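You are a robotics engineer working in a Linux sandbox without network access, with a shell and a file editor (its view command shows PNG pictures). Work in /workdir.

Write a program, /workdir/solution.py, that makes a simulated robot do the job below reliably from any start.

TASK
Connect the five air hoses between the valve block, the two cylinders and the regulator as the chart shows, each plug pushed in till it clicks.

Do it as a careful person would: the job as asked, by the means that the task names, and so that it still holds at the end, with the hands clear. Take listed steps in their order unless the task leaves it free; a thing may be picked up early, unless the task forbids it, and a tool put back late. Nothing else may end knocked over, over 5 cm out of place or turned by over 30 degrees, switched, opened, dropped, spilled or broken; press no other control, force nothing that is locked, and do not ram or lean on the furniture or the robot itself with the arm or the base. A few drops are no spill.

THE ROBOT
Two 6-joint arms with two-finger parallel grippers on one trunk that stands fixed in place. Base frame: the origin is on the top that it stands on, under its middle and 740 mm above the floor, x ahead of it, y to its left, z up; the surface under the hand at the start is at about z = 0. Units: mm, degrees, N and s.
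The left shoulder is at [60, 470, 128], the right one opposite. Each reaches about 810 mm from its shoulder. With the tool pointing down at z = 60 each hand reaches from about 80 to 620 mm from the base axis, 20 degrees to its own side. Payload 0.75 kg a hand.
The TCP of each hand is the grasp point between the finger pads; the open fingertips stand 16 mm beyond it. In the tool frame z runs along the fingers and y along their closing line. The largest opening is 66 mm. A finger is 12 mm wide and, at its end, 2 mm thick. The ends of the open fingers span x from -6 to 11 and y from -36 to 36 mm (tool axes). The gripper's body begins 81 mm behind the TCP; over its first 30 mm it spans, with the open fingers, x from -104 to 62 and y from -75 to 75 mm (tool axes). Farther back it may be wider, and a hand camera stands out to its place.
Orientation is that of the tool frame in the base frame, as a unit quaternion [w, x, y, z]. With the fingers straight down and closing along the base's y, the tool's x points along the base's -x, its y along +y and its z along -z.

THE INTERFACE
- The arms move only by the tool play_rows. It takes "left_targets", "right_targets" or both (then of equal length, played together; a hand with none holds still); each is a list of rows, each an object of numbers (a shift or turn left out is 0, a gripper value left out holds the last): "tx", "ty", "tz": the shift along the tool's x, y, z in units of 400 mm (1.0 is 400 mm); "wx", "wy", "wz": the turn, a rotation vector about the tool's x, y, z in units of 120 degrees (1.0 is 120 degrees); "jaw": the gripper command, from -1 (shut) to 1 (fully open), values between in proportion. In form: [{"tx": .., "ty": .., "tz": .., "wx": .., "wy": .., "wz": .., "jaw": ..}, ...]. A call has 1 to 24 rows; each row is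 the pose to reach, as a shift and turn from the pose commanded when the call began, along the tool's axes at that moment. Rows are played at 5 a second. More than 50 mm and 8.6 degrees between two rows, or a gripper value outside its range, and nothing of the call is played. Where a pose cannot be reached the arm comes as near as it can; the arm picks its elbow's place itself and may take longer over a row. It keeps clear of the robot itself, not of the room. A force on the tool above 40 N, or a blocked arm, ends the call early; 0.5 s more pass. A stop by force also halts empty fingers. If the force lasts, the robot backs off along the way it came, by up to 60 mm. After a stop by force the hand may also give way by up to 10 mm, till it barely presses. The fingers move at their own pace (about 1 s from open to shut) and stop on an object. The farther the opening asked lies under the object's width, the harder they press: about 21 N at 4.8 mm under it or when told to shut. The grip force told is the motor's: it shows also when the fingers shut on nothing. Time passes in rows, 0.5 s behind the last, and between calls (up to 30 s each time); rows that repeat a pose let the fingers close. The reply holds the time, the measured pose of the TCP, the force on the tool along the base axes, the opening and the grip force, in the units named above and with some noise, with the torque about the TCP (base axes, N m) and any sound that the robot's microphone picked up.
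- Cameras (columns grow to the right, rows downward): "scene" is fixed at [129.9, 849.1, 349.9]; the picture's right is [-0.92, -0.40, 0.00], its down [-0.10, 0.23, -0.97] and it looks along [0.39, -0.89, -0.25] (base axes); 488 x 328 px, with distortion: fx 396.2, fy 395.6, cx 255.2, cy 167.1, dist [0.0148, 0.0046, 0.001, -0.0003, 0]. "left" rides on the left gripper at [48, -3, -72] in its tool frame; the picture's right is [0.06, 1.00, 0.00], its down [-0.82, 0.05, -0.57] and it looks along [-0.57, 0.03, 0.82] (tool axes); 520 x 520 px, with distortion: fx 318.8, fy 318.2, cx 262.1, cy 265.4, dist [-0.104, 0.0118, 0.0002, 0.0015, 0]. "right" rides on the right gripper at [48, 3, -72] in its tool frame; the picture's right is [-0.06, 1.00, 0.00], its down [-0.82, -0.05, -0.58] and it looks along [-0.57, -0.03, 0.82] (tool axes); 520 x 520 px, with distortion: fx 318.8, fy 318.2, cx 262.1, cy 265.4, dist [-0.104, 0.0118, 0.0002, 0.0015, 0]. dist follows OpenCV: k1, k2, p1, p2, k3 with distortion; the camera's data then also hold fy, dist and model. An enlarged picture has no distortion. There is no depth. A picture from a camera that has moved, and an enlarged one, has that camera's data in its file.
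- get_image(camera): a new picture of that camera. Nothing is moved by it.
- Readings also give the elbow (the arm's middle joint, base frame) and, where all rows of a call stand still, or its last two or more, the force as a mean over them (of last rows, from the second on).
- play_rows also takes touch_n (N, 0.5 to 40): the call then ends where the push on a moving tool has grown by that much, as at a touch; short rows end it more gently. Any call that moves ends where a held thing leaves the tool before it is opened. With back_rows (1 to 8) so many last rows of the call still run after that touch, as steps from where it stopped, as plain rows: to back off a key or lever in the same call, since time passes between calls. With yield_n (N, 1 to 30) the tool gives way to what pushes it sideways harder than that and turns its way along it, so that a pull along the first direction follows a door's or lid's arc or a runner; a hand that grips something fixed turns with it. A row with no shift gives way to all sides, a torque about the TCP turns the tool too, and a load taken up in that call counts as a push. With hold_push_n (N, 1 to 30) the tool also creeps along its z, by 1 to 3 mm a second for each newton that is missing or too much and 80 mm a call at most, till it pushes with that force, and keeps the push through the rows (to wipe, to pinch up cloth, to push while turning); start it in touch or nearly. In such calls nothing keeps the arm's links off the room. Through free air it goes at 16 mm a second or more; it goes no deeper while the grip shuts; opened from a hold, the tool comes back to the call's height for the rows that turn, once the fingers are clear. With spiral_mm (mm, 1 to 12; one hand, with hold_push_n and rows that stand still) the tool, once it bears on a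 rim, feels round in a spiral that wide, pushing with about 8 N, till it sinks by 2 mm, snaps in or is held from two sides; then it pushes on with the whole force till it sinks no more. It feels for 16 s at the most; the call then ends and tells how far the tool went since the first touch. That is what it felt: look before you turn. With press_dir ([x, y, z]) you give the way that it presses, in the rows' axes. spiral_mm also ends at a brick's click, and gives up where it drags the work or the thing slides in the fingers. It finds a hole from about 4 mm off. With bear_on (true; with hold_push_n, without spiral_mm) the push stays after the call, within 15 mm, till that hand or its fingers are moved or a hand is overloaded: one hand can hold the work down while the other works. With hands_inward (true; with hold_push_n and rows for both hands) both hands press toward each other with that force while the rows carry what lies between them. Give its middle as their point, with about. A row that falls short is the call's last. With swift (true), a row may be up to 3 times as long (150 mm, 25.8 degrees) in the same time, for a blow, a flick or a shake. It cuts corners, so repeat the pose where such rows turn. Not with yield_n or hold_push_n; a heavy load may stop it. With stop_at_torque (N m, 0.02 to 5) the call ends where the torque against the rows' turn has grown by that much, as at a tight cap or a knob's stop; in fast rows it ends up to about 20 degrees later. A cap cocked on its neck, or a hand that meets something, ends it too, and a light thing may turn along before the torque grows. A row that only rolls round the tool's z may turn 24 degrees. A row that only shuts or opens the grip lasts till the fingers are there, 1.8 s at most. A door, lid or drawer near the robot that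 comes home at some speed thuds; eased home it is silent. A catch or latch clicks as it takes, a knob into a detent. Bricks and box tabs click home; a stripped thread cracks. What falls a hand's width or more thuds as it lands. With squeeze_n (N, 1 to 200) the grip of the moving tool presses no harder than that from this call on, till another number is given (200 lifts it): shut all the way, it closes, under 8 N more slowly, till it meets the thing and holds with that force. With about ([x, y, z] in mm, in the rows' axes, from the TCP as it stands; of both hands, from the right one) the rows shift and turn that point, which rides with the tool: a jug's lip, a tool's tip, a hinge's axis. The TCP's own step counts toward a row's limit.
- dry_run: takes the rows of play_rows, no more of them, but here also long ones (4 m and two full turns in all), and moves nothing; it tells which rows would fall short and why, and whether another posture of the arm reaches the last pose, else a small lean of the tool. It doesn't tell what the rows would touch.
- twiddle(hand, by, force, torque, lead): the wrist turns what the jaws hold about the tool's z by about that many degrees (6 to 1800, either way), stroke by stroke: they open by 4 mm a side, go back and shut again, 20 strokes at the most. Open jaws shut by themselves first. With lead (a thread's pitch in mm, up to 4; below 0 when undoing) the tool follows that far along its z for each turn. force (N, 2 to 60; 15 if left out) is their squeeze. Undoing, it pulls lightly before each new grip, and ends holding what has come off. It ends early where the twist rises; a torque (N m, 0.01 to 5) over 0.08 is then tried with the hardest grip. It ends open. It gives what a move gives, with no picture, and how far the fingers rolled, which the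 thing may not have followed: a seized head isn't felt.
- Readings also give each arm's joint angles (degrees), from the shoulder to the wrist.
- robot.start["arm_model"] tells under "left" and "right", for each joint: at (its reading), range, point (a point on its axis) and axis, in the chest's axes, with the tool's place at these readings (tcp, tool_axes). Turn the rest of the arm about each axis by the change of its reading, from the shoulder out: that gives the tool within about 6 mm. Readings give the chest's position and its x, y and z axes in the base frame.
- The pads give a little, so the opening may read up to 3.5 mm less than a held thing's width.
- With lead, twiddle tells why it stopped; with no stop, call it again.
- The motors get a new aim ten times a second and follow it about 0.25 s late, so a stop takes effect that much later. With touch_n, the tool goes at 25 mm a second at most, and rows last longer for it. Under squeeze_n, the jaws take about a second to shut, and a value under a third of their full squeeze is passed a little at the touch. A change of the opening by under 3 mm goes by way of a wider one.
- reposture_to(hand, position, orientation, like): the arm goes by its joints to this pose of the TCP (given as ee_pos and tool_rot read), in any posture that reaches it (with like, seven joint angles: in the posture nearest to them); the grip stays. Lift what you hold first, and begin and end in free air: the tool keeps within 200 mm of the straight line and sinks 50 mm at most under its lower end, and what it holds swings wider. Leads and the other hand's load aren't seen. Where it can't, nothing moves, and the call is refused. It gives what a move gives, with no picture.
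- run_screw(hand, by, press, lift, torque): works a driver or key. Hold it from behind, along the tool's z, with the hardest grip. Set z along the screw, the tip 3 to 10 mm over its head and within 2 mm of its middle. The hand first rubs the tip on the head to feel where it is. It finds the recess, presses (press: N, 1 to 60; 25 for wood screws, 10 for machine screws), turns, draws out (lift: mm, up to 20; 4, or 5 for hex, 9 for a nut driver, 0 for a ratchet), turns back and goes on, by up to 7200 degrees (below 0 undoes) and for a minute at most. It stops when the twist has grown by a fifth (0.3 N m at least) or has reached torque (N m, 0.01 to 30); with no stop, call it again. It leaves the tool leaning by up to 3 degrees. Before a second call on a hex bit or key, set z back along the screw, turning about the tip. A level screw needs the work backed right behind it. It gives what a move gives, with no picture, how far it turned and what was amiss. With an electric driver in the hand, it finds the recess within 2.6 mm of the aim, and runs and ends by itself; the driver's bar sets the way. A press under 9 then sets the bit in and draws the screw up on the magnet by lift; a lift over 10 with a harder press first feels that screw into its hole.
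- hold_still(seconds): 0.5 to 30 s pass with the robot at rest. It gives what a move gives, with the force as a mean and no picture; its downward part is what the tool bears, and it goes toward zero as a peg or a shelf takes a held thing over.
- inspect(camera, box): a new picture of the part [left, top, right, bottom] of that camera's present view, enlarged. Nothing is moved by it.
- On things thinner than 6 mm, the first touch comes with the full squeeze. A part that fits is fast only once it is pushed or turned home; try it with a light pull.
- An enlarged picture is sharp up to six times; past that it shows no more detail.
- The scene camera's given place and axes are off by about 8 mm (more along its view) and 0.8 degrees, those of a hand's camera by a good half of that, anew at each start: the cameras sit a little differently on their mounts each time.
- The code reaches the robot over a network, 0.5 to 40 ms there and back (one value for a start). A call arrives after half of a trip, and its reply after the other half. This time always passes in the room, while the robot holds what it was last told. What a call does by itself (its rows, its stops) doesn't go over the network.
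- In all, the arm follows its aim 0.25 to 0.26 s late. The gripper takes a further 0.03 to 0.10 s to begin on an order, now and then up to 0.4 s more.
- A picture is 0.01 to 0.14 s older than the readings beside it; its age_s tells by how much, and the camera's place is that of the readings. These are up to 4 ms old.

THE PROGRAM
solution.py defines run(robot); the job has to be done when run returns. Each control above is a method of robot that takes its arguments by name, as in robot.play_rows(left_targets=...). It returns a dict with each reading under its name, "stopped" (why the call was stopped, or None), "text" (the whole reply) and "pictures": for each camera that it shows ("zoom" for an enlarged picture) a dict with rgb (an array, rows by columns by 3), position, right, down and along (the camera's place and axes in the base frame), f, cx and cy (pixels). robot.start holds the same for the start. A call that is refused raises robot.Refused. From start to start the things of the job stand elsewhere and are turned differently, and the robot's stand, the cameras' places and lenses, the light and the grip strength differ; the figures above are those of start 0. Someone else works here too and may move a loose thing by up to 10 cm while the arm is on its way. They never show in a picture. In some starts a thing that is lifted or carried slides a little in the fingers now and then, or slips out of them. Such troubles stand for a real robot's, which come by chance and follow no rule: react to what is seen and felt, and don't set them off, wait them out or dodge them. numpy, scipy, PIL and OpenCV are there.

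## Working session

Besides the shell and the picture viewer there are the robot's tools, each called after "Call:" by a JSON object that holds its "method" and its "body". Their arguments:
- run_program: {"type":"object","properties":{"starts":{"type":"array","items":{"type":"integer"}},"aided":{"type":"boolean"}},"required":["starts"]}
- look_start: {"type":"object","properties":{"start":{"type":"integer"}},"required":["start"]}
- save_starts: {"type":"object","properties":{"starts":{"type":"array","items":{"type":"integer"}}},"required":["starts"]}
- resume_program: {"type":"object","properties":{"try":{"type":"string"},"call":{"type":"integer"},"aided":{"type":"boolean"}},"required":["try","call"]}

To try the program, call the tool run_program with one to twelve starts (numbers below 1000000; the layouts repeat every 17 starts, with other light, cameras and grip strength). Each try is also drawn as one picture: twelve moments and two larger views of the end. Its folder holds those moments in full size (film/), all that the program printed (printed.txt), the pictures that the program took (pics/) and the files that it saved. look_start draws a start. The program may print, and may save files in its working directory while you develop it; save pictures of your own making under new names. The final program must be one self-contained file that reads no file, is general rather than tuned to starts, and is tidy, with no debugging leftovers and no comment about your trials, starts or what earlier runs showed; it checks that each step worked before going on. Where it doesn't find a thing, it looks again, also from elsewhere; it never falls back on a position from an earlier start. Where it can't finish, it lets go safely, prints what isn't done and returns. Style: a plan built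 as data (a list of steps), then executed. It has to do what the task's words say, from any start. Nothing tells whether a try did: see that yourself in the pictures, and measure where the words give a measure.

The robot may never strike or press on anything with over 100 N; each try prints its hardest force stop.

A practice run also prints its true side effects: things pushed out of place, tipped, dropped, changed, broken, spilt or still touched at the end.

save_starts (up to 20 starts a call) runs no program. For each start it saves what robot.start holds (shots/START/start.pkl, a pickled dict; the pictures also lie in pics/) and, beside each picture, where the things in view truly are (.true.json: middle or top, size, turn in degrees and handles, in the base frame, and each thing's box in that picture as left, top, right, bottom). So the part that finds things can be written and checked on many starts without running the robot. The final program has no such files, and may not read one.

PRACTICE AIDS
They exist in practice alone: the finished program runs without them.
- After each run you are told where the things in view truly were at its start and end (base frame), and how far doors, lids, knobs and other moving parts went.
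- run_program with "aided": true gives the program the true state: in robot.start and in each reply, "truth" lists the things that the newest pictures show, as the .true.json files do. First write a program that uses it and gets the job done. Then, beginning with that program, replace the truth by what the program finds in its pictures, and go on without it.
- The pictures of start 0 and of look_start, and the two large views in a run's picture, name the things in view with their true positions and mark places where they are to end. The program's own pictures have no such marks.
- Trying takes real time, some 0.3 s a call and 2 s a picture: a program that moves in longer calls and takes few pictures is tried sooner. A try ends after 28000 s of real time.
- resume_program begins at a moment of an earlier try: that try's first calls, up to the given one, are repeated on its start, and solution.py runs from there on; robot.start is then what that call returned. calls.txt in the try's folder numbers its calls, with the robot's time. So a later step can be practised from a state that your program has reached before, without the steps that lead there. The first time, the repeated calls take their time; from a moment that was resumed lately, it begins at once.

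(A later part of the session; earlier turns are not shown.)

```bash
cd /workdir; cat dev/p5_plan.py; cat dev/tr.sh; cat dev/tracer.py
```

```text
# ---------------------------------------------------------------- choosing poses

# Boxes round the bench's devices, its chart and its side wall: (behind the ports' faces, leftward from port 3, up).
BODIES = np.array([[(20, -128, 0), (84, 128, 82)], [(30, -128, 0), (74, 128, 128)],
                   [(20, 165, 0), (72, 330, 82)], [(20, -330, 0), (72, -160, 82)],
                   [(20, -425, 0), (66, -375, 158)], [(8, -422, 75), (66, -378, 125)],
                   [(125, -700, 0), (400, 700, 420)], [(-700, -800, 0), (400, -605, 900)]], float)
PORT_BOX = np.array([[(0, -12, 33), (20, 12, 57)]])
SEATED_PLUG = np.array([[(-27, -8.5, 36.5), (0, 8.5, 53.5)], [(-42, -5, 40), (0, 5, 50)]])

# How far a stem is in its port when home, the least that it may then seem, and the least at which its latch holds.
HOME_DEPTH, SNUG_DEPTH, LATCHED_DEPTH = 13.3, 12.0, 10.2
OPENING = {"sleeve": 26.0, "ferrule": 22.0, "hose": 18.0}
ON_SLEEVE = -2.0  # where the fingers take a plug, from its sleeve's middle
TIP_HEIGHT = 2.0  # of the lowest fingertip over the table
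HOVER = 70.0

# Points on the hand, in the tool's frame: where it pinches, the fingers opened for a plug, the body.
PINCH = np.array([2.5, 0.0, 12.0])


def finger_span(z):
    """The least and the greatest x, and the greatest y, of the fingers at the tool's z."""
    return (np.interp(z, [-58, 0, 16], [-31, -6.5, -2]), np.interp(z, [-58, 0, 16], [32, 12.5, 8]),
            np.interp(z, [-48, -32, -16, 16], [42, 38, 31, 15]))


FINGERS = np.array([(x, y, z) for z in np.linspace(16, -72, 12) for x in np.linspace(*finger_span(z)[:2], 4)
                    for y in np.linspace(-1, 1, 6) * finger_span(z)[2]])
BODY = np.array([(x, y, z) for x in np.linspace(-104, 62, 8) for y in np.linspace(-75, 75, 7) for z in (-81, -111)])

Hold = namedtuple("Hold", "kind p axis behind")  # a place to take, so far behind the sleeve's middle
Grasp = namedtuple("Grasp", "arm hold pose")


class Bench:
    """The bench's place, as the calibration has it, and which of its ports are connected."""

    def __init__(self, calibration):
        self.calibration = calibration
        self.connected = set()

    @property
    def inward(self):
        return heading(self.calibration.bench[2])

    def port(self, name):
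        return self.calibration.port(name)

    def seated(self, colour, port, depth=HOME_DEPTH):
        return Plug(colour, self.port(port) + self.inward * (depth - PLUG_TIP), self.inward)

    def open_ports(self, colour):
        return sorted(set(CHART[colour]) - self.connected, key=PORT_ROW.get)

    def local(self, points):
        x, y, yaw = self.calibration.bench
        return (points - [x, y, 0.0]) @ turn(2, np.radians(yaw))

    def place(self, local):
        x, y, yaw = self.calibration.bench
        return np.asarray(local, float) @ turn(2, np.radians(yaw)).T + [x, y, 0.0]

    def gap(self, points, boxes=None):
        """How far each point is from the nearest of some boxes, or else device, port or connected plug."""
        if boxes is None:
            boxes = np.concatenate([BODIES] + [PORT_BOX + [0, y, 0] for y in PORT_ROW.values()]
                                   + [SEATED_PLUG + [0, PORT_ROW[port], 0] for port in self.connected])
        local = self.local(points)[..., None, :]
        outside = np.maximum(np.maximum(boxes[:, 0] - local, local - boxes[:, 1]), 0)
        return np.sqrt(np.sum(outside ** 2, axis=-1).min(-1))

    def clears(self, pose, margin):
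        body = pose.p + BODY @ pose.R.T
        return (min(self.gap(body).min(), body[:, 2].min() - 20) > max(margin, 6)
                and self.gap(pose.p + FINGERS @ pose.R.T).min() > margin)

    def spares_hoses(self, pose):
        """Whether the fingers need bend no connected hose sharply where it leaves its plug."""
        stub = [42.0, 0, 0] + direction(np.array([-22.0, 0.0, 22.0]), 0.0)[:, None] * np.arange(6.0, 46, 6)[:, None]
        for port in self.connected:
            x, y, z = np.moveaxis((self.place([0, PORT_ROW[port], PORT_HEIGHT] - stub) - pose.p) @ pose.R, -1, 0)
            least, most, half = finger_span(z)
            if ((z < 16) & (least < x) & (x < most) & (np.abs(y) < half)).any(1).all():
                return False
        return True

    def may_lie(self, points):
        return ((self.gap(points) > 3) & (self.local(points)[..., 0] < 50)
                & (points[..., 0] > 110) & (np.abs(points[..., 1]) < 640))

    def in_sight(self, points, camera):
        way = points[:, None] + unit(camera - points)[:, None] * np.arange(10.0, 130, 10)[:, None]
        return self.gap(way, BODIES).min(-1) > 0

    def has_room_for(self, plug):
        """Whether a plug is outside the devices, with its hose leading out in front of them."""
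        return self.gap(plug.p + 18 * plug.axis, BODIES) > 0 and self.local(plug.p - 45 * plug.axis)[0] < -12


def cheapest(options, allowed=lambda choice: True):
    """The least costly allowed one of (cost, choice) pairs; (infinity, None) if there is none."""
    possible = sorted((option for option in options if option[0] < np.inf), key=lambda option: option[0])
    return next((option for option in possible if allowed(option[1])), (np.inf, None))


def grasp_pose(point, axis, pitch, roll, sink):
    """The fingertips on both sides of a point of a plug or hose, `sink` lower where the table allows."""
    R = tool_axes(yaw_of(axis), pitch, roll)
    p = point - R @ PINCH - sink * UP
    return Pose(p + UP * max(TIP_HEIGHT - p[2] - (FINGERS @ R[2]).min(), 0), R)


def plan_grasp(arm, bench, hold):
    """The cost and the pose of the best way to take hold of a plug or hose."""
    axis = -hold.axis if hold.kind != "sleeve" and abs(yaw_of(hold.axis)) > 100 else hold.axis
    tilt, options = angles_of(axis)[1], []
    for pitch in range(10, 56, 5):
        for roll in (0, 6, -6, 12, -12):
            pose = grasp_pose(hold.p, axis, pitch, roll, 4.0 * (hold.kind == "hose"))
            if hold.kind != "sleeve" or 17 < pitch - tilt < 43:
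                options.append((arm.strain(pose) + 0.3 * arm.strain(arm.upright(backed(pose, HOVER)))
                                + (roll / 7) ** 2 + ((pitch - 30 - 0.7 * tilt) / 8) ** 2, pose))
    return cheapest(options, lambda pose: bench.clears(pose, 2.5) and bench.spares_hoses(pose))


def holds_along(plug, hose):
    """The places where a plug and its traced hose may be taken, from the sleeve back."""
    holds = []
    if plug is not None:
        holds += [Hold("sleeve", plug.p + ON_SLEEVE * plug.axis, plug.axis, 0.0),
                  Hold("ferrule", plug.p - 21.5 * plug.axis, plug.axis, 21.5)]
    return holds + [Hold("hose", hose[i], unit(hose[i - 2] - hose[i + 2]), i * TRACE_STEP - FERRULE_END)
                    for i in range(2, min(len(hose) - 2, 24), 2)]


def crowding(clutter, hold):
    """What the things cost that are beside a hold, and a little of that for those above it."""
    width, z = OPENING[hold.kind] + 7, hold.p[2]
    return (25 * clutter.share(hold.p, hold.axis, 18, width, [max(z - 5, HOSE_RADIUS), z + 1, z + 7])
            + 9 * clutter.share(hold.p - 12 * hold.axis, hold.axis, 30, width, z + np.arange(13, 50, 6)))


def overlaid(sights, plug):
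    """How much of a sleeve's length other hoses hide in most of the sights."""
    shares = []
    for sight in sights:
        near = unit(np.cross(plug.axis, np.cross(sight.view.pose.p - plug.p, plug.axis)))
        pixels = sight.view.project(plug.p + SLEEVE_RADIUS * near + np.outer(np.linspace(-11, 11, 12), plug.axis))
        shares.append(np.mean(sight.hides(plug.colour, pixels)))
    return np.median(shares)


def lies_under(clutter, plug):
    """Whether a hose passes over a plug's front, so that lifting the plug would scoop it up."""
    return clutter.share(plug.p + 12 * plug.axis, plug.axis, 50, 24, plug.p[2] + np.arange(4, 50, 5)) > 0.04


def in_tool(tool, plug):
    return plug._replace(p=(plug.p - tool.p) @ tool.R, axis=plug.axis @ tool.R)


def in_room(tool, held):
    return held._replace(p=tool.p + tool.R @ held.p, axis=tool.R @ held.axis)


def holding(held, plug, roll):
    """The tool's pose that puts a held plug at the place of `plug`, whose axis is level."""
    side = unit(np.array([0.0, 1.0, 0.0]) - held.axis * held.axis[1]) * -np.sign(held.axis[0])
    frame = np.array([held.axis, side, np.cross(held.axis, side)])
    R = turn(2, np.radians(yaw_of(plug.axis))) @ turn(0, np.radians(roll)) @ frame
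    return Pose(plug.p - R @ held.p, R)


def plan_holding(arm, bench, held, plug, most_roll):
    """The cost and the roll of the best way to hold a plug at a place."""
    rolls = -arm.sign * np.arange(0, most_roll + 1, 6)
    return cheapest([(arm.strain(holding(held, plug, roll)) + (roll / 14) ** 2, roll) for roll in rolls],
                    lambda roll: bench.clears(holding(held, plug, roll), 1.0))


def plan_insertion(arm, bench, held, port):
    return plan_holding(arm, bench, held, bench.seated(held.colour, port), 30)


def plan_view(arm, bench, spot, distance, yaw):
    """The cost and the pose of a steep view of a spot, best from the given heading."""
    options = []
    for turned in range(-60, 61, 20):
        for pitch in (-12, 0, 10, 20, 30, 40):
            for roll in (-24, -12, 0, 12, 24):
                R = tool_axes(turned, pitch, -arm.sign * roll)
                pose = Pose(spot - R @ [-0.1 * distance, 0.0, distance], R)
                if pose.p[0] > 170 and bench.local(pose.p)[0] < -20:
                    options.append((arm.strain(pose) + (pitch / 15) ** 2 + (roll / 12) ** 2
                                    + (wrap(turned - yaw) / 30) ** 2, pose))
    return cheapest(options, lambda pose: bench.clears(pose, 20))


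def plan_clear_place(arm, bench, hold, port, clutter, least):
    """A free place for the held part of a hose, such that its plug faces the bench in the open."""
    yaw = yaw_of(hold.axis)
    axis = heading(yaw - np.clip(wrap(yaw - yaw_of(bench.inward)), -50, 50) * 0.8)
    ahead, heights = min(hold.behind, 60.0), np.arange(HOSE_RADIUS, 50, 7)
    best, options = bench.port(port) - 110 * bench.inward, []
    for distance in np.arange(least, 140.0, 22.0):
        for way in direction(np.arange(0.0, 360.0, 22.5), 0.0):
            after = np.r_[hold.p[:2], hold.p[2] if hold.p[2] < LYING_HEIGHT else LYING_HEIGHT] + distance * way + 2 * UP
            plug = after + ahead * axis
            if bench.local(plug)[0] < -65 and after[0] > 200:
                options.append((10 * clutter.share(plug, axis, 50, 50, heights) + distance / 200
                                + 3 * clutter.share((hold.p + after) / 2, way, distance, 20, heights[:3])
                                + np.linalg.norm(plug - best) / 250 + 0.4 * way @ hold.axis,
                                arm.held._replace(p=after, axis=axis)))
    return cheapest(options, lambda place: plan_holding(arm, bench, arm.held, place, 12)[0] < np.inf)[1]
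#!/bin/bash
# compact trace; plain successes are shortened
for d in "$@"; do echo "== $d"; python3 - /workdir/runs/$d/trace.txt <<'P'
import sys,re
out=['']
for l in open(sys.argv[1]):
    l=l.rstrip()
    m=re.match(r'\s+\[(\d+)\] press ([\d.]+) depth ([-\d.]+)',l)
    if m:
        if float(m[2])==12 and not out[-1].endswith('SNAP') and float(m[3])<4: out[-1]+=f' RIM{m[3]}'
        if float(m[2])>=31: out[-1]+=f' {float(m[2]):.0f}:{m[3]}'
        continue
    m=re.match(r'\s+\[(\d+)\] heard (\w+) stopped (.*)',l)
    if m: out[-1]+=('' if m[2]=='snap' and m[3]=='None' else f' [{m[1]}]{m[2].upper()}')+('' if m[3]=='None' else ' STOP '+m[3][:90]); continue
    m=re.match(r'\s+\[(\d+)\] shut .* w ([\d.]+)',l)
    if m: out[-1]+='' if 14.8<float(m[2])<16.2 else f' w{m[2]}'; continue
    m=re.match(r'\s+\[(\d+)\] held (\[.*?\]) ([-\d.]+) was .* share ([\d.]+)',l)
    if m: out[-1]+='' if 22<float(m[3])<38 and float(m[4])>.68 else f' [{m[1]}]held{m[3]}/s{m[4]}'; continue
    if 'clicked' in l: out[-1]+=' OK'; continue
    if "so far" in l or "]travel" in l and not re.search(r"[,\s-]\d\d\b[,/]",l): continue
    if l.startswith('+'): out[-1]+=l[1:].replace('sleeve0 c0.0 p30','').replace('sleeve0','s'); continue
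    if l.startswith(' '): continue
    if l.startswith('calib'): l=l[:40]
    if l.startswith('Setback with'): out[-1]+=' !'+l.split(': ',1)[1][:70]; continue
    out.append(l.lstrip('#')[:150])
ok=re.compile(r'^\[\d+\] \w+ [-\d,]+ [-\d,]+ >(\w+) ([LR]) (s c[01].\d p(25|26|30|31|35))? ?(31:1[345].\d )?OK$')
line=''
for l in out[1:]:
    m=ok.match(l)
    if m: line+=f'{m[1]}{m[2].lower()} '; continue
    print(line+l); line=''
P
done
"""development wrapper: runs the job with tracing"""
import sys, traceback, functools
sys.path.insert(0,'/workdir/dev')
import lib
from lib import *
LIMIT=2000; T0=time.time()
class Rec2:
    def __init__(s, robot):
        s.robot=robot; s.start=robot.start; s.Refused=robot.Refused; s.n=0; s.truth=robot.start.get('truth'); s.events=[]; s.last=robot.start; s.pics={}
    def __getattr__(s,name):
        def call(**kw):
            if len(s.pics)>520 or s.n>LIMIT or time.time()-T0>2400: raise RuntimeError('development limit')
            r=getattr(s.robot,name)(**kw); s.n+=1
            if 'truth' in r and r.get('pictures'): s.truth=r['truth']
            if name=='play_rows':
                s.last=r
                extra=[l for l in r['text'].split('\n') if l.strip() and not l.startswith(('left_','right_','chest','time_s','truth'))]
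                s.events.append((s.n,kw,extra,{k:v for k,v in r.items() if k.startswith(('left_','right_'))}))
                if r.get('heard') or r.get('stopped'): print(f'      [{s.n}] heard',r.get('heard'),'stopped',r.get('stopped'))
                for l in extra:
                    if 'joints allow' not in l and 'so far' not in l and not l.startswith(('heard','stopped')): print(f'+ [{s.n}]NOTE',l[:150])
            if name in('get_image','inspect'):
                p=list(r['pictures'].values())[0]
                s.pics[s.n]=dict({k:v for k,v in p.items() if k!='rgb'},png=cv2.imencode('.png',p['rgb'])[1],side=kw['camera'],truth=r.get('truth'))
            return r
        return call
R=None; JOB=None
def f1(v): return np.round(np.asarray(v,float),1).tolist()
def tplug(col,p):
    T=[t for t in (R.truth or []) if t['name']==col+' hose plug']
    if not T: return ''
    t=min(T,key=lambda t:np.linalg.norm(t['centre']-p)); return f"true {t['centre']} {wrap(t['yaw']+90):.0f} tilt {t['tilt']}"
def fp(p): return f"{p.colour} {f1(p.p)} {f1(angles_of(p.axis))}"
def wrapm(cls,name,after,before=None):
    f=getattr(cls,name)
    @functools.wraps(f)
    def g(*a,**k):
        if before: before(*a,**k)
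        r=f(*a,**k); after(r,*a,**k); return r
    setattr(cls,name,g)
def st(a):
    t=a.target; return f"err {f1(a.pose.p-t.p)} {f1(np.degrees(to_rotvec(a.pose.R@t.R.T)))} F {f1(R.last[a.side+'_force'])} w {a.width}"
def look_after(v,a,box=None):
    v.n=R.n; R.pics[R.n].update(error=a.kinematics.error.copy(),bench=None if JOB.calibration.bench is None else JOB.calibration.bench.copy(),held=None if a.held is None else tuple(a.held))
wrapm(Arm,'look',look_after)
wrapm(Calibration,'begin',lambda r,c,v:print('calib share',round(r,2),c.bench,{s:(len(c.sightings[s]),len(v[s])) for s in v},*[f1(k.error) for k in c.kinematics.values()]))
wrapm(Job,'distance_to_ports',lambda r,j,a:print('  ahead',a.side,round(r)))
def piv(r,j,s,col):
    n=s.view.n; R.pics[n].setdefault('found',[]).extend((tuple(p),x) for p,x,_ in r)
    print(f'  [{n}] view',' | '.join(f"{fp(p)} {x:.2f}" for p,x,_ in r))
wrapm(Job,'leads',piv)
def tp(p):
    T=[t for t in (R.truth or []) if t['name']==p.colour+' hose plug']
    if not T: return ''
    t=min(T,key=lambda t:np.linalg.norm(t['centre']-p.p)); d=np.linalg.norm(t['centre']-p.p)
    return f" TRUE {t['centre']} {t['yaw']+90} {t['tilt']}" if d>9 else ''
def f0(v): return ','.join(f'{x:.0f}' for x in v)
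wrapm(Job,'examine',lambda r,j,p,v:print(f'#[{R.n}] {p.colour[:3]} '+('no view' if r is None else f"{f0(r.plug.p)} {f0(angles_of(r.plug.axis))}{'' if r.sure else ' UNSURE'}{tp(r.plug)}")))
wrapm(Job,'follow',lambda r,j,c:print('+ followed' if r else '+ follow failed'))
wrapm(Job,'plan',lambda r,j:print('#plan',*[s[1] for s in r if len(s)>1]))
wrapm(Job,'lift',lambda r,j,a,c:c and print('+ ~'))
wrapm(Arm,'reset_aim',lambda r,a:print(f'+ [{R.n}]RESET {f0(a.pose.p-a.target.p)}'))
wrapm(Job,'crossings',lambda r,j,c:print('#cross',*[f'{u[:3]}>{l[:3]}@{x:.0f}' for (u,l),x in r.items()]))
def cg(r,j,find,hose,port,cl):
    H=holds_along(find.plug if find.sure else None,hose); print('  crowd',[(round(h.behind),round(crowding(cl,h),1)) for h in H[:7]],'hose z',f0(hose[::4,2]))
    print(f'+ >{port} {r.arm.side[0].upper()} {r.hold.kind}{r.hold.behind:.0f} c{crowding(cl,r.hold):.1f} p{np.degrees(np.arcsin(np.hypot(*r.pose.R[:2,2]))):.0f}')
wrapm(Job,'choose_grasp',cg)
wrapm(Job,'aim_grasp',lambda r,j,g,p:print(f'  aimed shift {f1(r[0].hold.p-g.hold.p)}'))
wrapm(Job,'lay_down',lambda r,j,a,p,c:print(f'+ [{R.n}] laid down {f0(p.p[:2])}'))
_fs=lib.find_seated_plug
def fs(sight,col,port,inw):
    d,s=_fs(sight,col,port,inw); p=Plug(col,port+inw*(d-PLUG_TIP),inw); R.pics[sight.view.n]['found']=[(tuple(p),s)]
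    print('#' if s<.55 or d<11.9 else ' ',f'[{R.n}] seated {col} depth {d:.1f} share {s:.2f}',tplug(col,p.p)); return d,s
lib.find_seated_plug=fs
def grip_b(a,o,rows=1):
    if o==0: print(f'  [{R.n}] before shut',st(a),'z',f1(a.pose.p[2]))
wrapm(Arm,'grip',lambda r,a,o,rows=1:o==0 and print(f'  [{R.n}] shut',st(a),R.last[a.side+'_finger_force']),grip_b)
_fh=lib.find_held_plug
def fh(view,like,guess):
    p,s=_fh(view,like,guess); h=in_tool(view.tool,p); g=in_tool(view.tool,guess); R.pics[view.n]['found']=[(tuple(p),s)]; R.pics[view.n]['colour']=p.colour
    print(f'  [{R.n}] held {f1(h.p)} {np.degrees(np.arctan2(h.axis[2],-h.axis[0])):.1f} was {f1(g.p)} {np.degrees(np.arctan2(g.axis[2],-g.axis[0])):.1f} share {s:.2f} room {fp(p)}',tplug(p.colour,p.p)); return p,s
lib.find_held_plug=fh
wrapm(Job,'press',lambda r,j,a,p,ro,o,F:print(f'    [{R.n}] press {F} depth {j.depth_in(a,p):.1f}',st(a)))
ERR=[]
wrapm(Arm,'send',lambda r,a,aims:ERR.append(f1(a.pose.p-a.target.p)))
wrapm(Arm,'creep',lambda r,a,*k:print(f'    [{R.n}] crept',*ERR,'bias',f1(np.degrees(a.bias))),lambda *a:ERR.clear())
_mv=Arm.move
def mv(a,*p,**k):
    _mv(a,*p,**k)
    if sys._getframe(1).f_code.co_name=='travel':
        e=a.pose.p-a.target.p; d=np.degrees(np.linalg.norm(to_rotvec(a.pose.R@a.target.R.T)))
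        print('+' if np.linalg.norm(e)>10 or d>2.2 else ' ',f'[{R.n}]travel{a.side[0]} {f0(e)}/{d:.1f}')
Arm.move=mv
wrapm(Job,'line_up',lambda r,j,a,p:print(f'  lined up {p} roll {r} elbow {np.degrees(a.q[2]):.0f} bench',j.calibration.bench))
_init=Job.__init__
def init(s,robot):
    global JOB; _init(s,robot); JOB=s
Job.__init__=init
def run(robot):
    global R
    R=Rec2(robot); t=time.process_time()
    out=sys.stdout; sys.stdout=open('trace.txt','w')
    try: lib.run(R)
    except Exception: traceback.print_exc(file=sys.stdout); traceback.print_exc(file=out)
    finally:
        sys.stdout.close(); sys.stdout=out; T=open('trace.txt').read()
        print(T.strip().split('\n')[-1][:200],'| setbacks',T.count('Setback'),'tugs',T.count('laid down'),'line-ups',T.count('lined up'),'pops',T.count('heard pop'))
        tab={a.side:(a.eye.table,a.eye.fingers) for a in JOB.arms if a.eye}
        pickle.dump((robot.start,R.pics,tab),open('log.pkl','wb'))
        pickle.dump(R.events,open('events.pkl','wb'))
        print('calls',R.n,'pics',len(R.pics),'time',R.last['time_s'],'cpu',round(time.process_time()-t))
```

```bash
cd /workdir; cat dev/p4_plugs.py
```

```text
# ---------------------------------------------------------------- seeing plugs

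SLEEVE_RADIUS, SLEEVE_HALF, SLEEVE_ROUNDING = 8.4, 13.4, 1.2
FERRULE_RADIUS, FERRULE_END, HOSE_RADIUS = 4.8, -23.5, 3.0
PLUG_TIP = 26.0  # from the sleeve's middle to the end of the stem
LYING_HEIGHT = 8.5
TRACE_STEP = 6.0
# Each colour's shares of red, green and blue, taking the table as grey.
HUES = {"yellow": (0.50, 0.40, 0.10), "red": (0.61, 0.20, 0.19), "green": (0.23, 0.49, 0.28),
        "blue": (0.18, 0.29, 0.53)}

Plug = namedtuple("Plug", "colour p axis")  # the sleeve's middle and the way that the stem points
Outline = namedtuple("Outline", "pixels normals shown scale")


class Eye:
    """What stays the same in a hand camera's pictures: the table's colour and the open fingers."""

    def __init__(self, views):
        light = np.percentile([view.rgb.max(2) for view in views], 75, axis=0)
        near = np.concatenate([view.rgb[:190:4, ::4].reshape(-1, 3) for view in views])
        self.table = np.median(near, axis=0).astype(np.float32)
        dark = cv2.morphologyEx((light < 0.55 * self.table.max()).astype(np.uint8), cv2.MORPH_OPEN, np.ones((5, 5)))
        _, labels, stats, _ = cv2.connectedComponentsWithStats(dark)
        fingers = np.zeros_like(dark)
        for label in 1 + np.flatnonzero(stats[1:, cv2.CC_STAT_AREA] > 4000):
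            cv2.fillConvexPoly(fingers, cv2.convexHull(np.argwhere(labels == label)[:, ::-1].astype(np.int32)), 1)
        self.fingers = cv2.dilate(fingers, np.ones((7, 7))) > 0

    def likeness(self, view, colour, open_fingers=True):
        """How much (0 to 1) each pixel has of a hose's colour; not-a-number on the open fingers."""
        image = cv2.GaussianBlur(view.rgb.astype(np.float32), (0, 0), view.focal[0] / 500) / self.table + 0.03
        level = image.mean(2)
        tint = image / (3 * level[..., None]) - 1 / 3
        if colour == "black":
            neutral = np.clip((0.13 - np.linalg.norm(tint, axis=2)) / 0.04, 0, 1)
            likeness = neutral * np.clip(-np.log(level) / 1.2, -0.2, 1.3)
        else:
            hue = np.array(HUES[colour], np.float32) - 1 / 3
            along = tint @ hue / (hue @ hue)
            across = np.linalg.norm(tint - along[..., None] * hue, axis=2) / np.linalg.norm(hue)
            likeness = np.clip((along - 0.1) / 0.75, 0, 1) * np.clip((0.25 + 0.3 * along - across) / 0.15, 0, 1)
        return np.where(self.fingers & open_fingers, np.nan, likeness).astype(np.float32)


def disk(width):
    return cv2.getStructuringElement(cv2.MORPH_ELLIPSE, (int(width) // 2 * 2 + 1,) * 2)


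class Sight:
    """A view of the table with the fingers open, taken apart by the hoses' colours."""

    def __init__(self, view, eye):
        self.view, self.unseen = view, np.where(eye.fingers, np.nan, 0).astype(np.float32)
        self.scale = view.focal[0] / (1.1 * view.pose.p[2])  # px per mm, about
        self.likeness = {colour: eye.likeness(view, colour) for colour in CHART}
        self.hoses = {colour: np.nan_to_num(self.likeness[colour]) for colour in CHART}
        dark = cv2.morphologyEx(self.hoses["black"], cv2.MORPH_CLOSE, disk(4 * self.scale))
        dark = np.clip(cv2.morphologyEx(dark, cv2.MORPH_TOPHAT, np.ones((int(30 * self.scale),) * 2)) / 0.4 - 0.6, 0, 1)
        coloured = np.max([self.hoses[colour] for colour in HUES], axis=0)
        shaded = np.clip(2.5 * cv2.dilate(coloured, disk(9 * self.scale)) - 0.5, 0, 1)
        self.hoses["black"] = dark * (1 - shaded)
        self.cover = {colour: np.max([dark] + [self.hoses[other] for other in HUES if other != colour], axis=0)
                      for colour in HUES}  # what may hide a hose
        self.cover["black"] = shaded
        self.unbroken = dict(self.hoses, black=dark)
        self.odds = {}  # above zero in the middle of a hose, far below on the bare table
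        for colour, cover in self.cover.items():
            there = cv2.GaussianBlur(self.hoses[colour], (0, 0), 1.5 * self.scale) - 0.4
            self.odds[colour] = np.where(there > 0, there, there * (2.5 - 2.4 * cover)) + self.unseen

    def hides(self, colour, pixels):
        """Whether these pixels show another hose in place of the colour."""
        return (sample(self.cover[colour], pixels) > 0.6) & (sample(self.likeness[colour], pixels) < 0.3)


def direction(yaw, pitch):
    yaw, pitch = np.radians(yaw), np.radians(pitch)
    return np.stack([np.cos(yaw) * np.cos(pitch), np.sin(yaw) * np.cos(pitch), np.sin(pitch) + 0 * yaw], -1)


def angles_of(axis):
    return yaw_of(axis), float(np.degrees(np.arcsin(axis[2])))


def outline(view, p, axis):
    """Where a plug's colour ends in a view: points, their outward normals, which show, px per mm."""
    p, axis = p[..., None, :], axis[..., None, :]
    apart = view.pose.p - p
    along = np.sum(apart * axis, -1, keepdims=True)
    across = apart - along * axis
    distance = np.linalg.norm(across, axis=-1, keepdims=True)
    near, side = across / distance, np.cross(axis, across / distance)
    radius, half = SLEEVE_RADIUS - SLEEVE_ROUNDING, SLEEVE_HALF - SLEEVE_ROUNDING
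    flank, arc = np.arccos(np.minimum(SLEEVE_RADIUS / distance, 1)), np.radians(np.linspace(-70, 70, 8))[:, None]
    parts = []  # place along the axis, radius, angle round it, rim or not, colour inside (1) or outside, shown
    for way in (1, -1):
        faces = way * along > half
        parts += [(np.linspace(-0.9, 0.9, 8)[:, None] * half, radius, way * flank, False, 1, True),
                  (way * half, radius, arc + np.pi * faces, True, 1, ~faces | (np.abs(arc) > 0.7)),
                  (FERRULE_END - np.array([[2.0], [4.0], [6.0]]), HOSE_RADIUS, way * np.pi / 2, False, 1, True)]
    parts += [(-SLEEVE_HALF, FERRULE_RADIUS, arc[1:-1], True, -1, -along > SLEEVE_HALF + 0.25 * distance),
              (FERRULE_END, HOSE_RADIUS, arc[2:-2], True, 1, along < distance)]
    columns = []
    for place, size, angle, is_rim, way, shown in parts:
        middle, radial = p + place * axis, near * np.cos(angle) + side * np.sin(angle)
        point = middle + size * radial
        pixel = view.project(point)
        tangent = view.project(point + 0.1 * (np.cross(axis, radial) if is_rim else axis)) - pixel
        normal = unit(tangent[..., ::-1] * [1, -1] + 1e-9)
        within = p if size == radius else middle - way * axis * 4 * is_rim
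        normal *= -way * np.sign(np.sum(normal * (view.project(within) - pixel), -1, keepdims=True))
        if size == radius:
            pixel = pixel + normal * SLEEVE_ROUNDING * view.focal[0] / view.depth(point)[..., None]
        columns.append((pixel, normal, np.broadcast_to(shown, pixel.shape[:-1] + (1,))))
    pixels, normals, shown = (np.concatenate(column, -2) for column in zip(*columns))
    return Outline(pixels, normals, shown[..., 0], view.focal[0] / view.depth(p)[..., None])


def agreement(likeness, edge, shifts=0.0):
    """How well (up to 1) the colour ends along an outline, shifted by so many pixels."""
    reach = edge.normals * np.maximum(1.1 * edge.scale, 1.6)
    inside, outside = (sample(likeness, edge.pixels + shifts + way * reach) for way in (-1, 1))
    votes = np.tanh((inside - outside) / 0.3) * np.clip(inside / 0.5, 0, 1)
    return np.sum(np.nan_to_num(votes) * edge.shown, -1) / edge.shown.sum(-1)


def alignment(image, edge):
    """How well (up to 1) the edges of a colour image, strong or faint, run along an outline."""
    blur = 0.25 * edge.scale.mean()
    down, right = np.gradient(cv2.GaussianBlur(image, (0, 0), blur), axis=(0, 1))
    doubled = np.sum((right + 1j * down) ** 2, axis=2)  # the same for both senses of an edge
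    doubled /= np.abs(doubled) + (0.06 / blur) ** 2
    parts = [sample(cv2.GaussianBlur(part.astype(np.float32), (0, 0), blur), edge.pixels)
             for part in (doubled.real, doubled.imag)]
    votes = ((parts[0] - 1j * parts[1]) * (edge.normals @ [1, 1j]) ** 2).real
    return np.sum(np.nan_to_num(votes) * edge.shown, -1) / edge.shown.sum(-1)


def find_edges(image, edge, reach):
    """The outline with each point moved, within `reach` mm, to where a likeness falls or a colour changes."""
    scale = edge.scale.item()
    step = max(0.2 * scale, 0.5)
    count = round(reach * scale / step) + 3
    offsets = step * np.arange(-count, count + 1)
    line = edge.pixels[:, None] + offsets[:, None] * edge.normals[:, None]
    beside = 0.5 * scale * edge.normals[:, None, ::-1] * [1, -1]
    profile = np.mean([sample(image, line + way * beside) for way in (-1, 0, 1)], axis=0)
    drop, fall = np.nan_to_num(profile[:, :-6] - profile[:, 6:]), np.nan_to_num(profile[:, :-1] - profile[:, 1:])
    if image.ndim == 3:
        drop, fall = np.linalg.norm(drop, axis=2), np.linalg.norm(fall, axis=2)
    best = (drop / (1 + (offsets[3:-3] / (reach * scale)) ** 2)).argmax(1)
    fall = np.maximum(np.take_along_axis(fall, best[:, None] + np.arange(6), 1), 0) ** 2 + 1e-9
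    place = offsets[best] + step * (fall @ np.arange(0.5, 6)) / fall.sum(1)
    found = edge.shown & (fall.sum(1) > 0.003) & (drop.max(1) > 0.1)
    if image.ndim == 2:
        found &= profile[np.arange(len(best)), best] > 0.3
    return edge._replace(pixels=edge.pixels + place[:, None] * edge.normals, shown=found)


def fit_plug(sights, guess, priors, reaches=(2.5, 1.3, 1.0)):
    """Fits a plug to its edges in (view, likeness) pairs; gives it and each view's share of outline."""
    x = np.r_[guess.p, angles_of(guess.axis), 0.0]  # the last is the blur's swelling of the outline, px

    def outlines(x):
        return [outline(view, x[:3], direction(*x[3:5])) for view, _ in sights]

    def misses(x):
        return [(np.sum((edge.pixels - seen.pixels) * seen.normals, 1) + x[5])[seen.shown]
                / max(0.15 * edge.scale.item(), 0.35) for edge, seen in zip(outlines(x), edges)]

    def residuals(x):
        return np.concatenate([priors(x[:3], direction(*x[3:5])), [x[5] / 0.3], *misses(x)])

    for reach in reaches:
        edges = [find_edges(likeness, edge, reach) for (_, likeness), edge in zip(sights, outlines(x))]
        x = robust_fit(residuals, x, 1e-3, 2, len(priors(guess.p, guess.axis)) + 1, 3 * reach)
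    shares = [np.sum(np.abs(miss) < 3) / edge.shown.sum() for miss, edge in zip(misses(x), outlines(x))]
    return Plug(guess.colour, x[:3], direction(*x[3:5])), shares


def near_plug(guess, height_leeway, tilt_leeway):
    """What is known of a plug beforehand: that it is near a guess."""
    def priors(p, axis):
        return np.r_[(p - guess.p) / [10, 10, height_leeway], (axis - guess.axis) / [0.5, 0.5, tilt_leeway]]
    return priors


def sleeve_pixels(sight, colour):
    """Pixels where the colour is about as thick as a sleeve, the thickest first."""
    view, blobs = sight.view, []
    for level, gap in ((0.75, 0), (0.55, 0), (0.35, 0), (0.55, 10)):
        mask = (sight.likeness[colour] > level).astype(np.uint8)
        mask = cv2.morphologyEx(mask, cv2.MORPH_CLOSE, disk(gap * sight.scale))
        thickness = cv2.distanceTransform(mask, cv2.DIST_L2, 5)
        peaks = np.argwhere((thickness >= 2.5) & (thickness == cv2.dilate(thickness, np.ones((7, 7)))))
        depths = view.depth(view.on_level(peaks[:, ::-1], LYING_HEIGHT))
        radii = thickness[tuple(peaks.T)] * depths / view.focal[0]
        likely = (radii > 4.2) & (radii < 18) & (depths < 480)
        blobs.append(peaks[likely][np.argsort(-radii[likely]), ::-1])
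    return np.concatenate(blobs)


def filling(sight, colour, p, axis, shifts=0.0):
    """How well (up to 1) a plug's sleeve is filled with the colour, and its steel ferrule is not."""
    side = unit(np.cross(axis, sight.view.pose.p - p))
    near = np.cross(side, axis)

    def pixels(places, widths, radius):
        points = [p + along * axis + across * side + radius * near for along in places for across in widths]
        return sight.view.project(np.stack(points, -2)) + shifts

    on_sleeve, on_ferrule = pixels((-9, -3, 3, 9), (-5, 0, 5), 6.0), pixels((-17, -19, -21), (-1.5, 1.5), 3.5)
    sleeve = np.nan_to_num(sample(sight.likeness[colour], on_sleeve))
    ferrule = np.nan_to_num(sample(sight.likeness[colour], on_ferrule), nan=0.5)
    bare = np.clip((sleeve.mean(-1) - ferrule.mean(-1)) / 0.4, 0.2, 1)
    hidden = np.nan_to_num(sample(sight.cover[colour], on_sleeve))
    return np.clip(np.maximum(sleeve / 0.4, 0.8 * hidden), 0, 1).mean(-1) ** 2 * bare


def confirm_plug(sights, guess, priors):
    """Fits a plug to the sights; gives it and, for each of them, how sure (up to 1) it is there."""
    plug, shares = fit_plug([(sight.view, sight.likeness[guess.colour]) for sight in sights], guess, priors)
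    sureness = []
    for sight, share in zip(sights, shares):
        edge = outline(sight.view, plug.p, plug.axis)
        inside = (edge.pixels - edge.normals * edge.scale * 1.5)[edge.shown]
        hidden = np.mean(sight.hides(plug.colour, inside))
        sureness.append(min(share / max(1 - hidden, 0.65), 1.0) * filling(sight, plug.colour, plug.p, plug.axis))
    return plug, sureness


def trace_hose(sights, colour, start, way, length, highest):
    """Follows a hose from a point on it as far as it shows; gives its points and how well it showed."""
    turns = np.array([(yaw, pitch) for yaw in (-20, -10, -4, 0, 4, 10, 20) for pitch in (-8, 0, 8)], float)
    bending = np.sum((turns / [36, 25]) ** 2, axis=1)
    paths, angles, scores = start[None, None], np.array([angles_of(way)]), np.zeros(1)
    best = (paths[0], 0.0)
    for _ in range(int(length / TRACE_STEP)):
        angles = (angles[:, None] + turns).reshape(-1, 2)
        before = np.repeat(np.arange(len(paths)), len(turns))
        points = paths[before, -1] + TRACE_STEP * direction(*angles.T)
        angles[(points[:, 2] < HOSE_RADIUS) | (points[:, 2] > highest), 1] = 0.0
        points[:, 2] = np.clip(points[:, 2], HOSE_RADIUS, highest)
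        odds = np.array([sample(sight.odds[colour], sight.view.project(points)) for sight in sights])
        gains = np.nansum(odds, 0) / np.sqrt(np.maximum(np.isfinite(odds).sum(0), 1)) - 0.03
        scores = (scores[:, None] - bending).ravel() + gains - points[:, 2] / 600 - (angles[:, 1] / 70) ** 2
        order = np.argsort(-scores)[:2500]
        _, first = np.unique(np.round(np.c_[points, angles][order] / [2, 2, 4, 10, 16]), axis=0, return_index=True)
        kept = order[np.sort(first)[:300]]
        paths, angles, scores = np.concatenate([paths[before[kept]], points[kept, None]], 1), angles[kept], scores[kept]
        if scores[0] > best[1]:
            best = (paths[0], scores[0])
        elif scores[0] < best[1] - 8:
            break
    return best


def trace_from(sights, plug, length, highest=110.0):
    return trace_hose(sights, plug.colour, plug.p + FERRULE_END * plug.axis, -plug.axis, length, highest)


def facing_forward(sights, plug):
    """The plug, turned so that it points away from its hose, and how well (up to 1) that hose shows."""
    both = [plug, plug._replace(axis=-plug.axis)]
    showing = [trace_from(sights, plug, 48.0, plug.p[2] + 10)[1] / 3 for plug in both]
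    best = int(showing[1] > showing[0] + 0.2 * plug.axis[0])
    return both[best], min(showing[best], 1.0)


def find_plugs(sight, colour, bench):
    """The loose plugs of a colour in a sight, on the table or raised, each with how sure it is."""
    view, found = sight.view, []
    shifts = np.array([(x, y, 0) for x in np.arange(-10.5, 11, 1.5) for y in np.arange(-10.5, 11, 1.5)])
    axes, pixels = direction(np.arange(-180, 180, 7.5), 0.0), sleeve_pixels(sight, colour)
    for height, leeways, doubt in ((LYING_HEIGHT, (0.3, 0.005), 0.0), (35.0, (8.0, 0.1), 0.12)):
        places, tried = view.on_level(pixels, height), []
        for place in places[bench.may_lie(places) & bench.in_sight(places, view.pose.p)]:
            if len(tried) == 20 or any(np.linalg.norm(place - other) < 8 for other in tried):
                continue
            if any(sureness > 0.75 and np.linalg.norm(view.project(plug.p) - view.project(place)) < 15 * sight.scale
                   for plug, sureness in found):
                continue
            tried.append(place)
            moved = (view.project(place + shifts) - view.project(place))[:, None, None]
            middles = np.broadcast_to(place, axes.shape)
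            scores = (agreement(sight.likeness[colour], outline(view, middles, axes), moved)
                      * filling(sight, colour, middles, axes, moved))
            i, j = np.unravel_index(scores.argmax(), scores.shape)
            if scores[i, j] < 0.22:
                continue
            guess, hose = facing_forward([sight], Plug(colour, place + shifts[i], axes[j]))
            if bench.has_room_for(guess) and scores[i, j] + 0.3 * hose > 0.35:
                plug, (sureness,) = confirm_plug([sight], guess, near_plug(guess, *leeways))
                sureness = sureness * (0.7 + 0.3 * hose) - doubt
                if sureness > 0.35 and plug.p[2] > LYING_HEIGHT - 3:
                    found.append((plug, sureness))
    return best_apart(found, lambda p: view.on_level(view.project(p), LYING_HEIGHT))


def best_apart(found, place=lambda p: p):
    """Of (plug, sureness, ...) entries, the best one at each place, the best first."""
    found = sorted(found, key=lambda entry: -entry[1])
    return [entry for i, entry in enumerate(found)
            if all(np.linalg.norm(place(entry[0].p) - place(other[0].p)) > 15 for other in found[:i])]


def locate_plug(sights, view, seen):
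    """Places a plug that was seen in one view by all sights; gives it and how sure it is."""
    heights, tilts = (values.ravel() for values in np.meshgrid(np.arange(LYING_HEIGHT, 80, 2.5), np.arange(-40, 41, 8)))
    ray = seen.p - view.pose.p
    places = view.pose.p + np.outer((heights - view.pose.p[2]) / ray[2], ray)
    upright = unit(np.cross(np.cross(seen.axis, ray), seen.axis))  # turning toward this keeps the look in that view
    axes = np.outer(np.cos(np.radians(tilts)), seen.axis) + np.outer(np.sin(np.radians(tilts)), upright)
    scores = np.mean([agreement(sight.likeness[seen.colour], outline(sight.view, places, axes)) for sight in sights], 0)
    best = (scores - 0.1 * np.abs(axes[:, 2])).argmax()
    guess, _ = facing_forward(sights, Plug(seen.colour, places[best], axes[best]))
    plug, sureness = confirm_plug(sights, guess, near_plug(guess, 2.0, 0.04))
    return plug, np.mean(sorted(sureness)[-2:])


def find_held_plug(view, eye, expected):
    """Measures the plug between the fingers; gives it and the share seen of its outline."""
    likeness = eye.likeness(view, expected.colour, open_fingers=False)
    colours = np.log(view.rgb.astype(np.float32) + 25)
    image = colours if expected.colour == "black" else likeness  # where black shines, it is not dark
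    x, y, z = view.tool.R.T
    middle = expected.p - y * ((expected.p - view.tool.p) @ y)
    flat = unit(expected.axis - y * (expected.axis @ y))

    def scores(places, axes):
        edge = outline(view, places, axes)
        return (alignment(colours, edge) + 0.3 * agreement(likeness, edge)
                - 0.008 * np.linalg.norm(places - middle, axis=1) - 0.2 * np.linalg.norm(axes - flat, axis=1))

    def priors(p, axis):
        return np.r_[(p - middle) @ y / 0.5, axis @ y / 0.01, (p - guess.p) / 3, (axis - guess.axis) / 0.1]

    steps, tilts = np.arange(-11.0, 12.0), np.radians(np.arange(-30, 31, 3))
    across, along, tilt = (values.reshape(-1, 1) for values in np.meshgrid(steps, steps, tilts))
    places, axes = middle + across * x + along * z, flat * np.cos(tilt) + np.cross(y, flat) * np.sin(tilt)
    rough, fits = scores(places, axes), []
    for _ in range(4):
        guess = Plug(expected.colour, places[rough.argmax()], axes[rough.argmax()])
        rough[np.linalg.norm(places - guess.p, axis=1) < 2.5] = -np.inf
        plug, (share,) = fit_plug([(view, image)], guess, priors, (1.4, 0.9, 0.6))
        fits.append((plug, share))
    return max(fits, key=lambda fit: scores(fit[0].p[None], fit[0].axis[None]).item())


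def find_seated_plug(sight, colour, port, inward):
    """How deep a plug of the colour is in a port, and how sure it is there."""
    depths = np.arange(-2.0, 17.0)
    places = port + np.outer(depths - PLUG_TIP, inward)
    axes = np.broadcast_to(inward, places.shape)
    guess = Plug(colour, places[agreement(sight.likeness[colour], outline(sight.view, places, axes)).argmax()], inward)

    def priors(p, axis):
        return np.r_[np.cross(p - port, inward) / 0.5, (axis - inward) / 0.02, (p - guess.p) @ inward / 5]

    plug, (sureness,) = confirm_plug([sight], guess, priors)
    return (plug.p - port) @ inward + PLUG_TIP, sureness


def paint_over(image, view, start, end, radius, value):
    """Sets the pixels that show a cylinder."""
    axis = unit(end - start)
    side = unit(np.cross(UP, axis))
    angles = np.radians(np.arange(0, 360, 30))[:, None]
    ring = radius * (side * np.cos(angles) + np.cross(axis, side) * np.sin(angles))
    points = np.concatenate([start + ring, end + ring])
    if view.depth(points).min() > 20:
        cv2.fillConvexPoly(image, cv2.convexHull(np.round(view.project(points)).astype(np.int32)), value)


def find_crossings(sights, hoses):
    """Where two traced hoses cross: (upper colour, lower colour, place). The upper one shows unbroken."""
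    def showing(colour, points):
        values = [sample(cv2.dilate(sight.unbroken[colour], disk(3)) + sight.unseen, sight.view.project(points)).min()
                  for sight in sights]
        return np.minimum(values, 0.7)

    fine = [(colour, np.linspace(points[:-1], points[1:], 4, endpoint=False, axis=1).reshape(-1, 3))
            for colour, points in hoses]
    crossings = []
    for (first, a), (second, b) in combinations(fine, 2):
        apart = np.linalg.norm(a[:, None, :2] - b[:, :2], axis=2)
        if first == second or not apart.size:
            continue
        count, labels = cv2.connectedComponents((apart < 9).astype(np.uint8))
        for i, j in (np.nonzero(labels == label) for label in range(1, count)):
            lead = np.nansum(showing(first, a[np.unique(i)]) - showing(second, b[np.unique(j)]))
            if apart[i, j].min() < 3 and abs(lead) > 0.25:
                crossings.append(((first, second) if lead > 0 else (second, first)) + (a[i].mean(0),))
    return crossings


class Clutter:
    """Whatever the sights show round a plug, apart from that plug and the beginning of its hose."""

    def __init__(self, sights, plug, hose):
        self.layers = []
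        for sight in sights:
            layers = {colour: np.clip(sight.hoses[colour] / 0.15 - 2.3, 0, 1) for colour in CHART}
            for layer in (layers[plug.colour], layers["black"]):
                paint_over(layer, sight.view, plug.p - 15 * plug.axis, plug.p + 15 * plug.axis, SLEEVE_RADIUS + 2, 0.0)
                paint_over(layer, sight.view, plug.p - 30 * plug.axis, plug.p + PLUG_TIP * plug.axis, 6.5, 0.0)
            for start, end in zip(hose[:-2], hose[2:]):
                paint_over(layers[plug.colour], sight.view, start, end, 6.0, 0.0)
            self.layers.append((sight.view, [layer + sight.unseen for layer in layers.values()]))

    def share(self, p, axis, length, width, heights):
        """How much of a level patch is taken at any of some heights; what is out of sight counts a little."""
        along, across = np.meshgrid(np.linspace(-0.5, 0.5, 9) * length, np.linspace(-0.5, 0.5, 17) * width)
        flat = unit(axis * [1, 1, 0])
        patch = p * [1, 1, 0] + along[..., None] * flat + across[..., None] * np.cross(UP, flat)
        points = patch[..., None, :] + np.outer(heights, UP)
        seen = [[sample(layer, view.project(points)) for layer in layers] for view, layers in self.layers]
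        return np.nan_to_num(np.fmin.reduce(seen, axis=0).max(0), nan=0.08).max(-1).mean()
```

```bash
cd /workdir; cat dev/ed.py dev/show.py; dev/tr.sh 022_start3410 022_start3427 | grep -v "^calib" | sed 's/\[[0-9]*\]travel[lr] [-0-9,]*\/[0-9.]*//g' | cut -c1-230; ls runs | tail -50 | tr '\n' ' '
```

```text
def sub(f,a,b):
    f='/workdir/dev/'+f; s=open(f).read(); assert s.count(a)==1,(f,a[:60],s.count(a)); open(f,'w').write(s.replace(a,b))
def cut(f,a,b,new):
    """replaces from the start of a up to the start of b"""
    f='/workdir/dev/'+f; s=open(f).read(); assert s.count(a)==1,(f,a,s.count(a)); i=s.index(a); j=len(s) if b is None else s.index(b,i+1); open(f,'w').write(s[:i]+new+s[j:])
import sys; sys.path.insert(0,'/workdir/dev')
from viz import *
# show.py cols size run:n,n,n run:n,n
ims=[]
for a in sys.argv[3:]:
    r,ns=a.split(':'); L=Log(r); ims+=[L.draw(int(n),int(sys.argv[2])) for n in ns.split(',')]
grid(ims,int(sys.argv[1]))
== 022_start3410
cross bla>yel@257 yel>bla@138
plan P1 4 P2 3 F1 2 F2 1 OUT IN
P1r 4r [151] gre 302,-305,9 -19,-1 >P2 R hose36 c0.0 p30 w5.0 [167] laid down 227,-276
[176] gre 280,-301,8 -24,-1 >P2 R hose36 c0.0 p30 w5.1 [192] laid down 309,-349
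P2r [249] gre 344,-209,8 37,-0 >3 R s c0.0 p20 [266]held20.4/s0.86 OK
[292] red 423,186,8 -3,0 >F1 L  ~ OK
[335] red 411,103,7 -14,0 >2 L  31:13.5 OK 
[384] yel 305,37,8 60,0 >F2 R ferrule22 c0.0 p25 w8.0 [402] laid down 262,-13
[411] yel 280,18,8 59,1 >F2 L s c0.0 p26 ~ OK
[479] yel 380,-174,11 -48,-12 followed >1 R s c0.0 p20 [493]NONE STOP stopped in row 6 (right hand): the force on the tool passed its limit at 40 N (the reading !stopped in row 6 (right hand): the force on the tool passed its limi
[508] yel 428,1,56 38,5 >1 R hose48 c0.0 p35  w4.7 [522]POP [526] laid down 280,-29 [527]THUD
 [533] seated red depth 11.7 share 0.89 
 [536] seated red depth 11.0 share 0.84 
 [538] seated red depth 11.3 share 0.91
The red plug is not home in port 2.  31:13.8 34:13.8 
 [565] seated green depth -2.0 share 0.00 
 [567] seated green depth -2.0 share 0.00 
 [569] seated green depth -2.0 share 0.00
The green plug is not home in port 3. 
 [575] seated green depth 10.8 share 0.82
 [577] seated green depth 10.5 share 0.84
 [579] seated green depth 11.2 share 0.82
The green plug is not home in port P2. 31:16.5 34:17.7
[612] yel 317,-140,23 -56,7 >1 L s c1.8 p35 ~ [632]held21.2/s0.82 OK
[662] blu 425,-413,8 -10,1 >OUT R hose36 c0.0 p31 w5.2 [679] laid down 328,-382
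OUTr [731] blu 406,-328,8 16,-0 >IN R hose36 c0.0 p20 w4.7 [747] laid down 305,-338
[756] blu 335,-312,8 44,0 >IN R s c0.0 p26 ~ OK 
 [806] seated green depth 11.7 share 0.80
 [808] seated green depth 11.5 share 0.86
plan P2 3 IN 
[841] gre 359,38,14 62,-27 followed >3 R hose48 c0.0 p10 w5.1 [861] laid down 316,-62
[870] gre 381,-95,10 3,9 >3 R s c0.6 p35 OK   
 [928] seated green depth 11.7 share 0.80
 [930] seated green depth 11.5 share 0.86
 [932] seated green depth 11.8 share 0.82
All five hoses are connected.
== 022_start3427
cross bla>yel@257 yel>bla@138
plan P1 4 P2 3 F1 2 F2 1 OUT IN
P1r 4r [148] gre 301,-305,8 -19,-0 >P2 R hose36 c0.0 p30 w5.1 [164] laid down 226,-276
[173] gre 274,-304,8 -25,1 >P2 R hose36 c0.0 p30 w4.8 [189] laid down 303,-350
P2r [250] gre 343,-210,8 38,-1 >3 R s c0.0 p20 [266]held20.1/s0.95 OK
[293] red 422,185,7 -3,1 >F1 L  ~ OK
[340] red 417,101,7 -11,1 >2 L  OK 
[387] yel 306,38,7 60,2 >F2 R hose36 c0.0 p25 w4.3 [409] laid down 256,-25
[418] yel 279,18,9 60,-0 >F2 L s c0.0 p26 ~ OK
[486] yel 378,-175,11 -49,-12 followed >1 R s c0.0 p20 [500]NONE STOP stopped in row 5 (right hand): the force on the tool passed its limit at 40 N (the reading !stopped in row 5 (right hand): the force on the tool passed its limi
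[515] yel 445,-27,46 14,-6 >1 R hose36 c0.0 p26 w4.4 [529]POP [533] laid down 300,-36
 [540] seated red depth 10.3 share 0.91 
 [543] seated red depth 10.5 share 0.84 
 [545] seated red depth 11.0 share 0.89
The red plug is not home in port 2.  31:14.1 34:14.5 
 [577] seated green depth -2.0 share 0.00 
 [579] seated green depth -2.0 share 0.00 
 [581] seated green depth -2.0 share 0.00
The green plug is not home in port 3. 
 [587] seated green depth 10.5 share 0.86
 [589] seated green depth 10.5 share 0.77
 [591] seated green depth 10.7 share 0.82
The green plug is not home in port P2. 31:16.9 34:17.2
[623] yel 319,-132,24 -54,13 >1 L s c1.6 p40 ~ OK
[672] blu 425,-413,8 -9,1 >OUT R hose36 c0.0 p26 w5.0 [690] laid down 345,-408
OUTr [745] blu 423,-331,8 12,-1 >IN R s c0.6 p26 ~ OK 
 [797] seated green depth 11.6 share 0.84
 [799] seated green depth 11.3 share 0.86
 [801] seated green depth 11.4 share 0.86
plan P2 3 IN
[813] gre 374,-174,11 -25,14 >3 R s c1.3 p40 ~ OK  
 [871] seated green depth 11.4 share 0.82
 [873] seated green depth 11.2 share 0.86
 [875] seated green depth 11.3 share 0.82
All five hoses are connected.
017_start15 018_start0 018_start1 018_start10 018_start15 018_start2 018_start3 018_start4 018_start5 018_start6 018_start7 018_start8 018_start9 019_start11 019_start12 019_start13 019_start14 019_start16 019_start17 019_start22 019_start27 019_start28 019_start30 019_start31 019_start33 020_start1701 020_start1719 020_start1737 020_start1755 020_start1774 020_start1792 020_start1810 020_start1828 020_start1851 020_start1853 020_start1883 020_start1897 021_start1853 022_start3400 022_start3401 022_start3405 022_start3408 022_start3410 022_start3413 022_start3417 022_start3427 022_start3430 022_start3434 022_start3444 022_start3447 
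```

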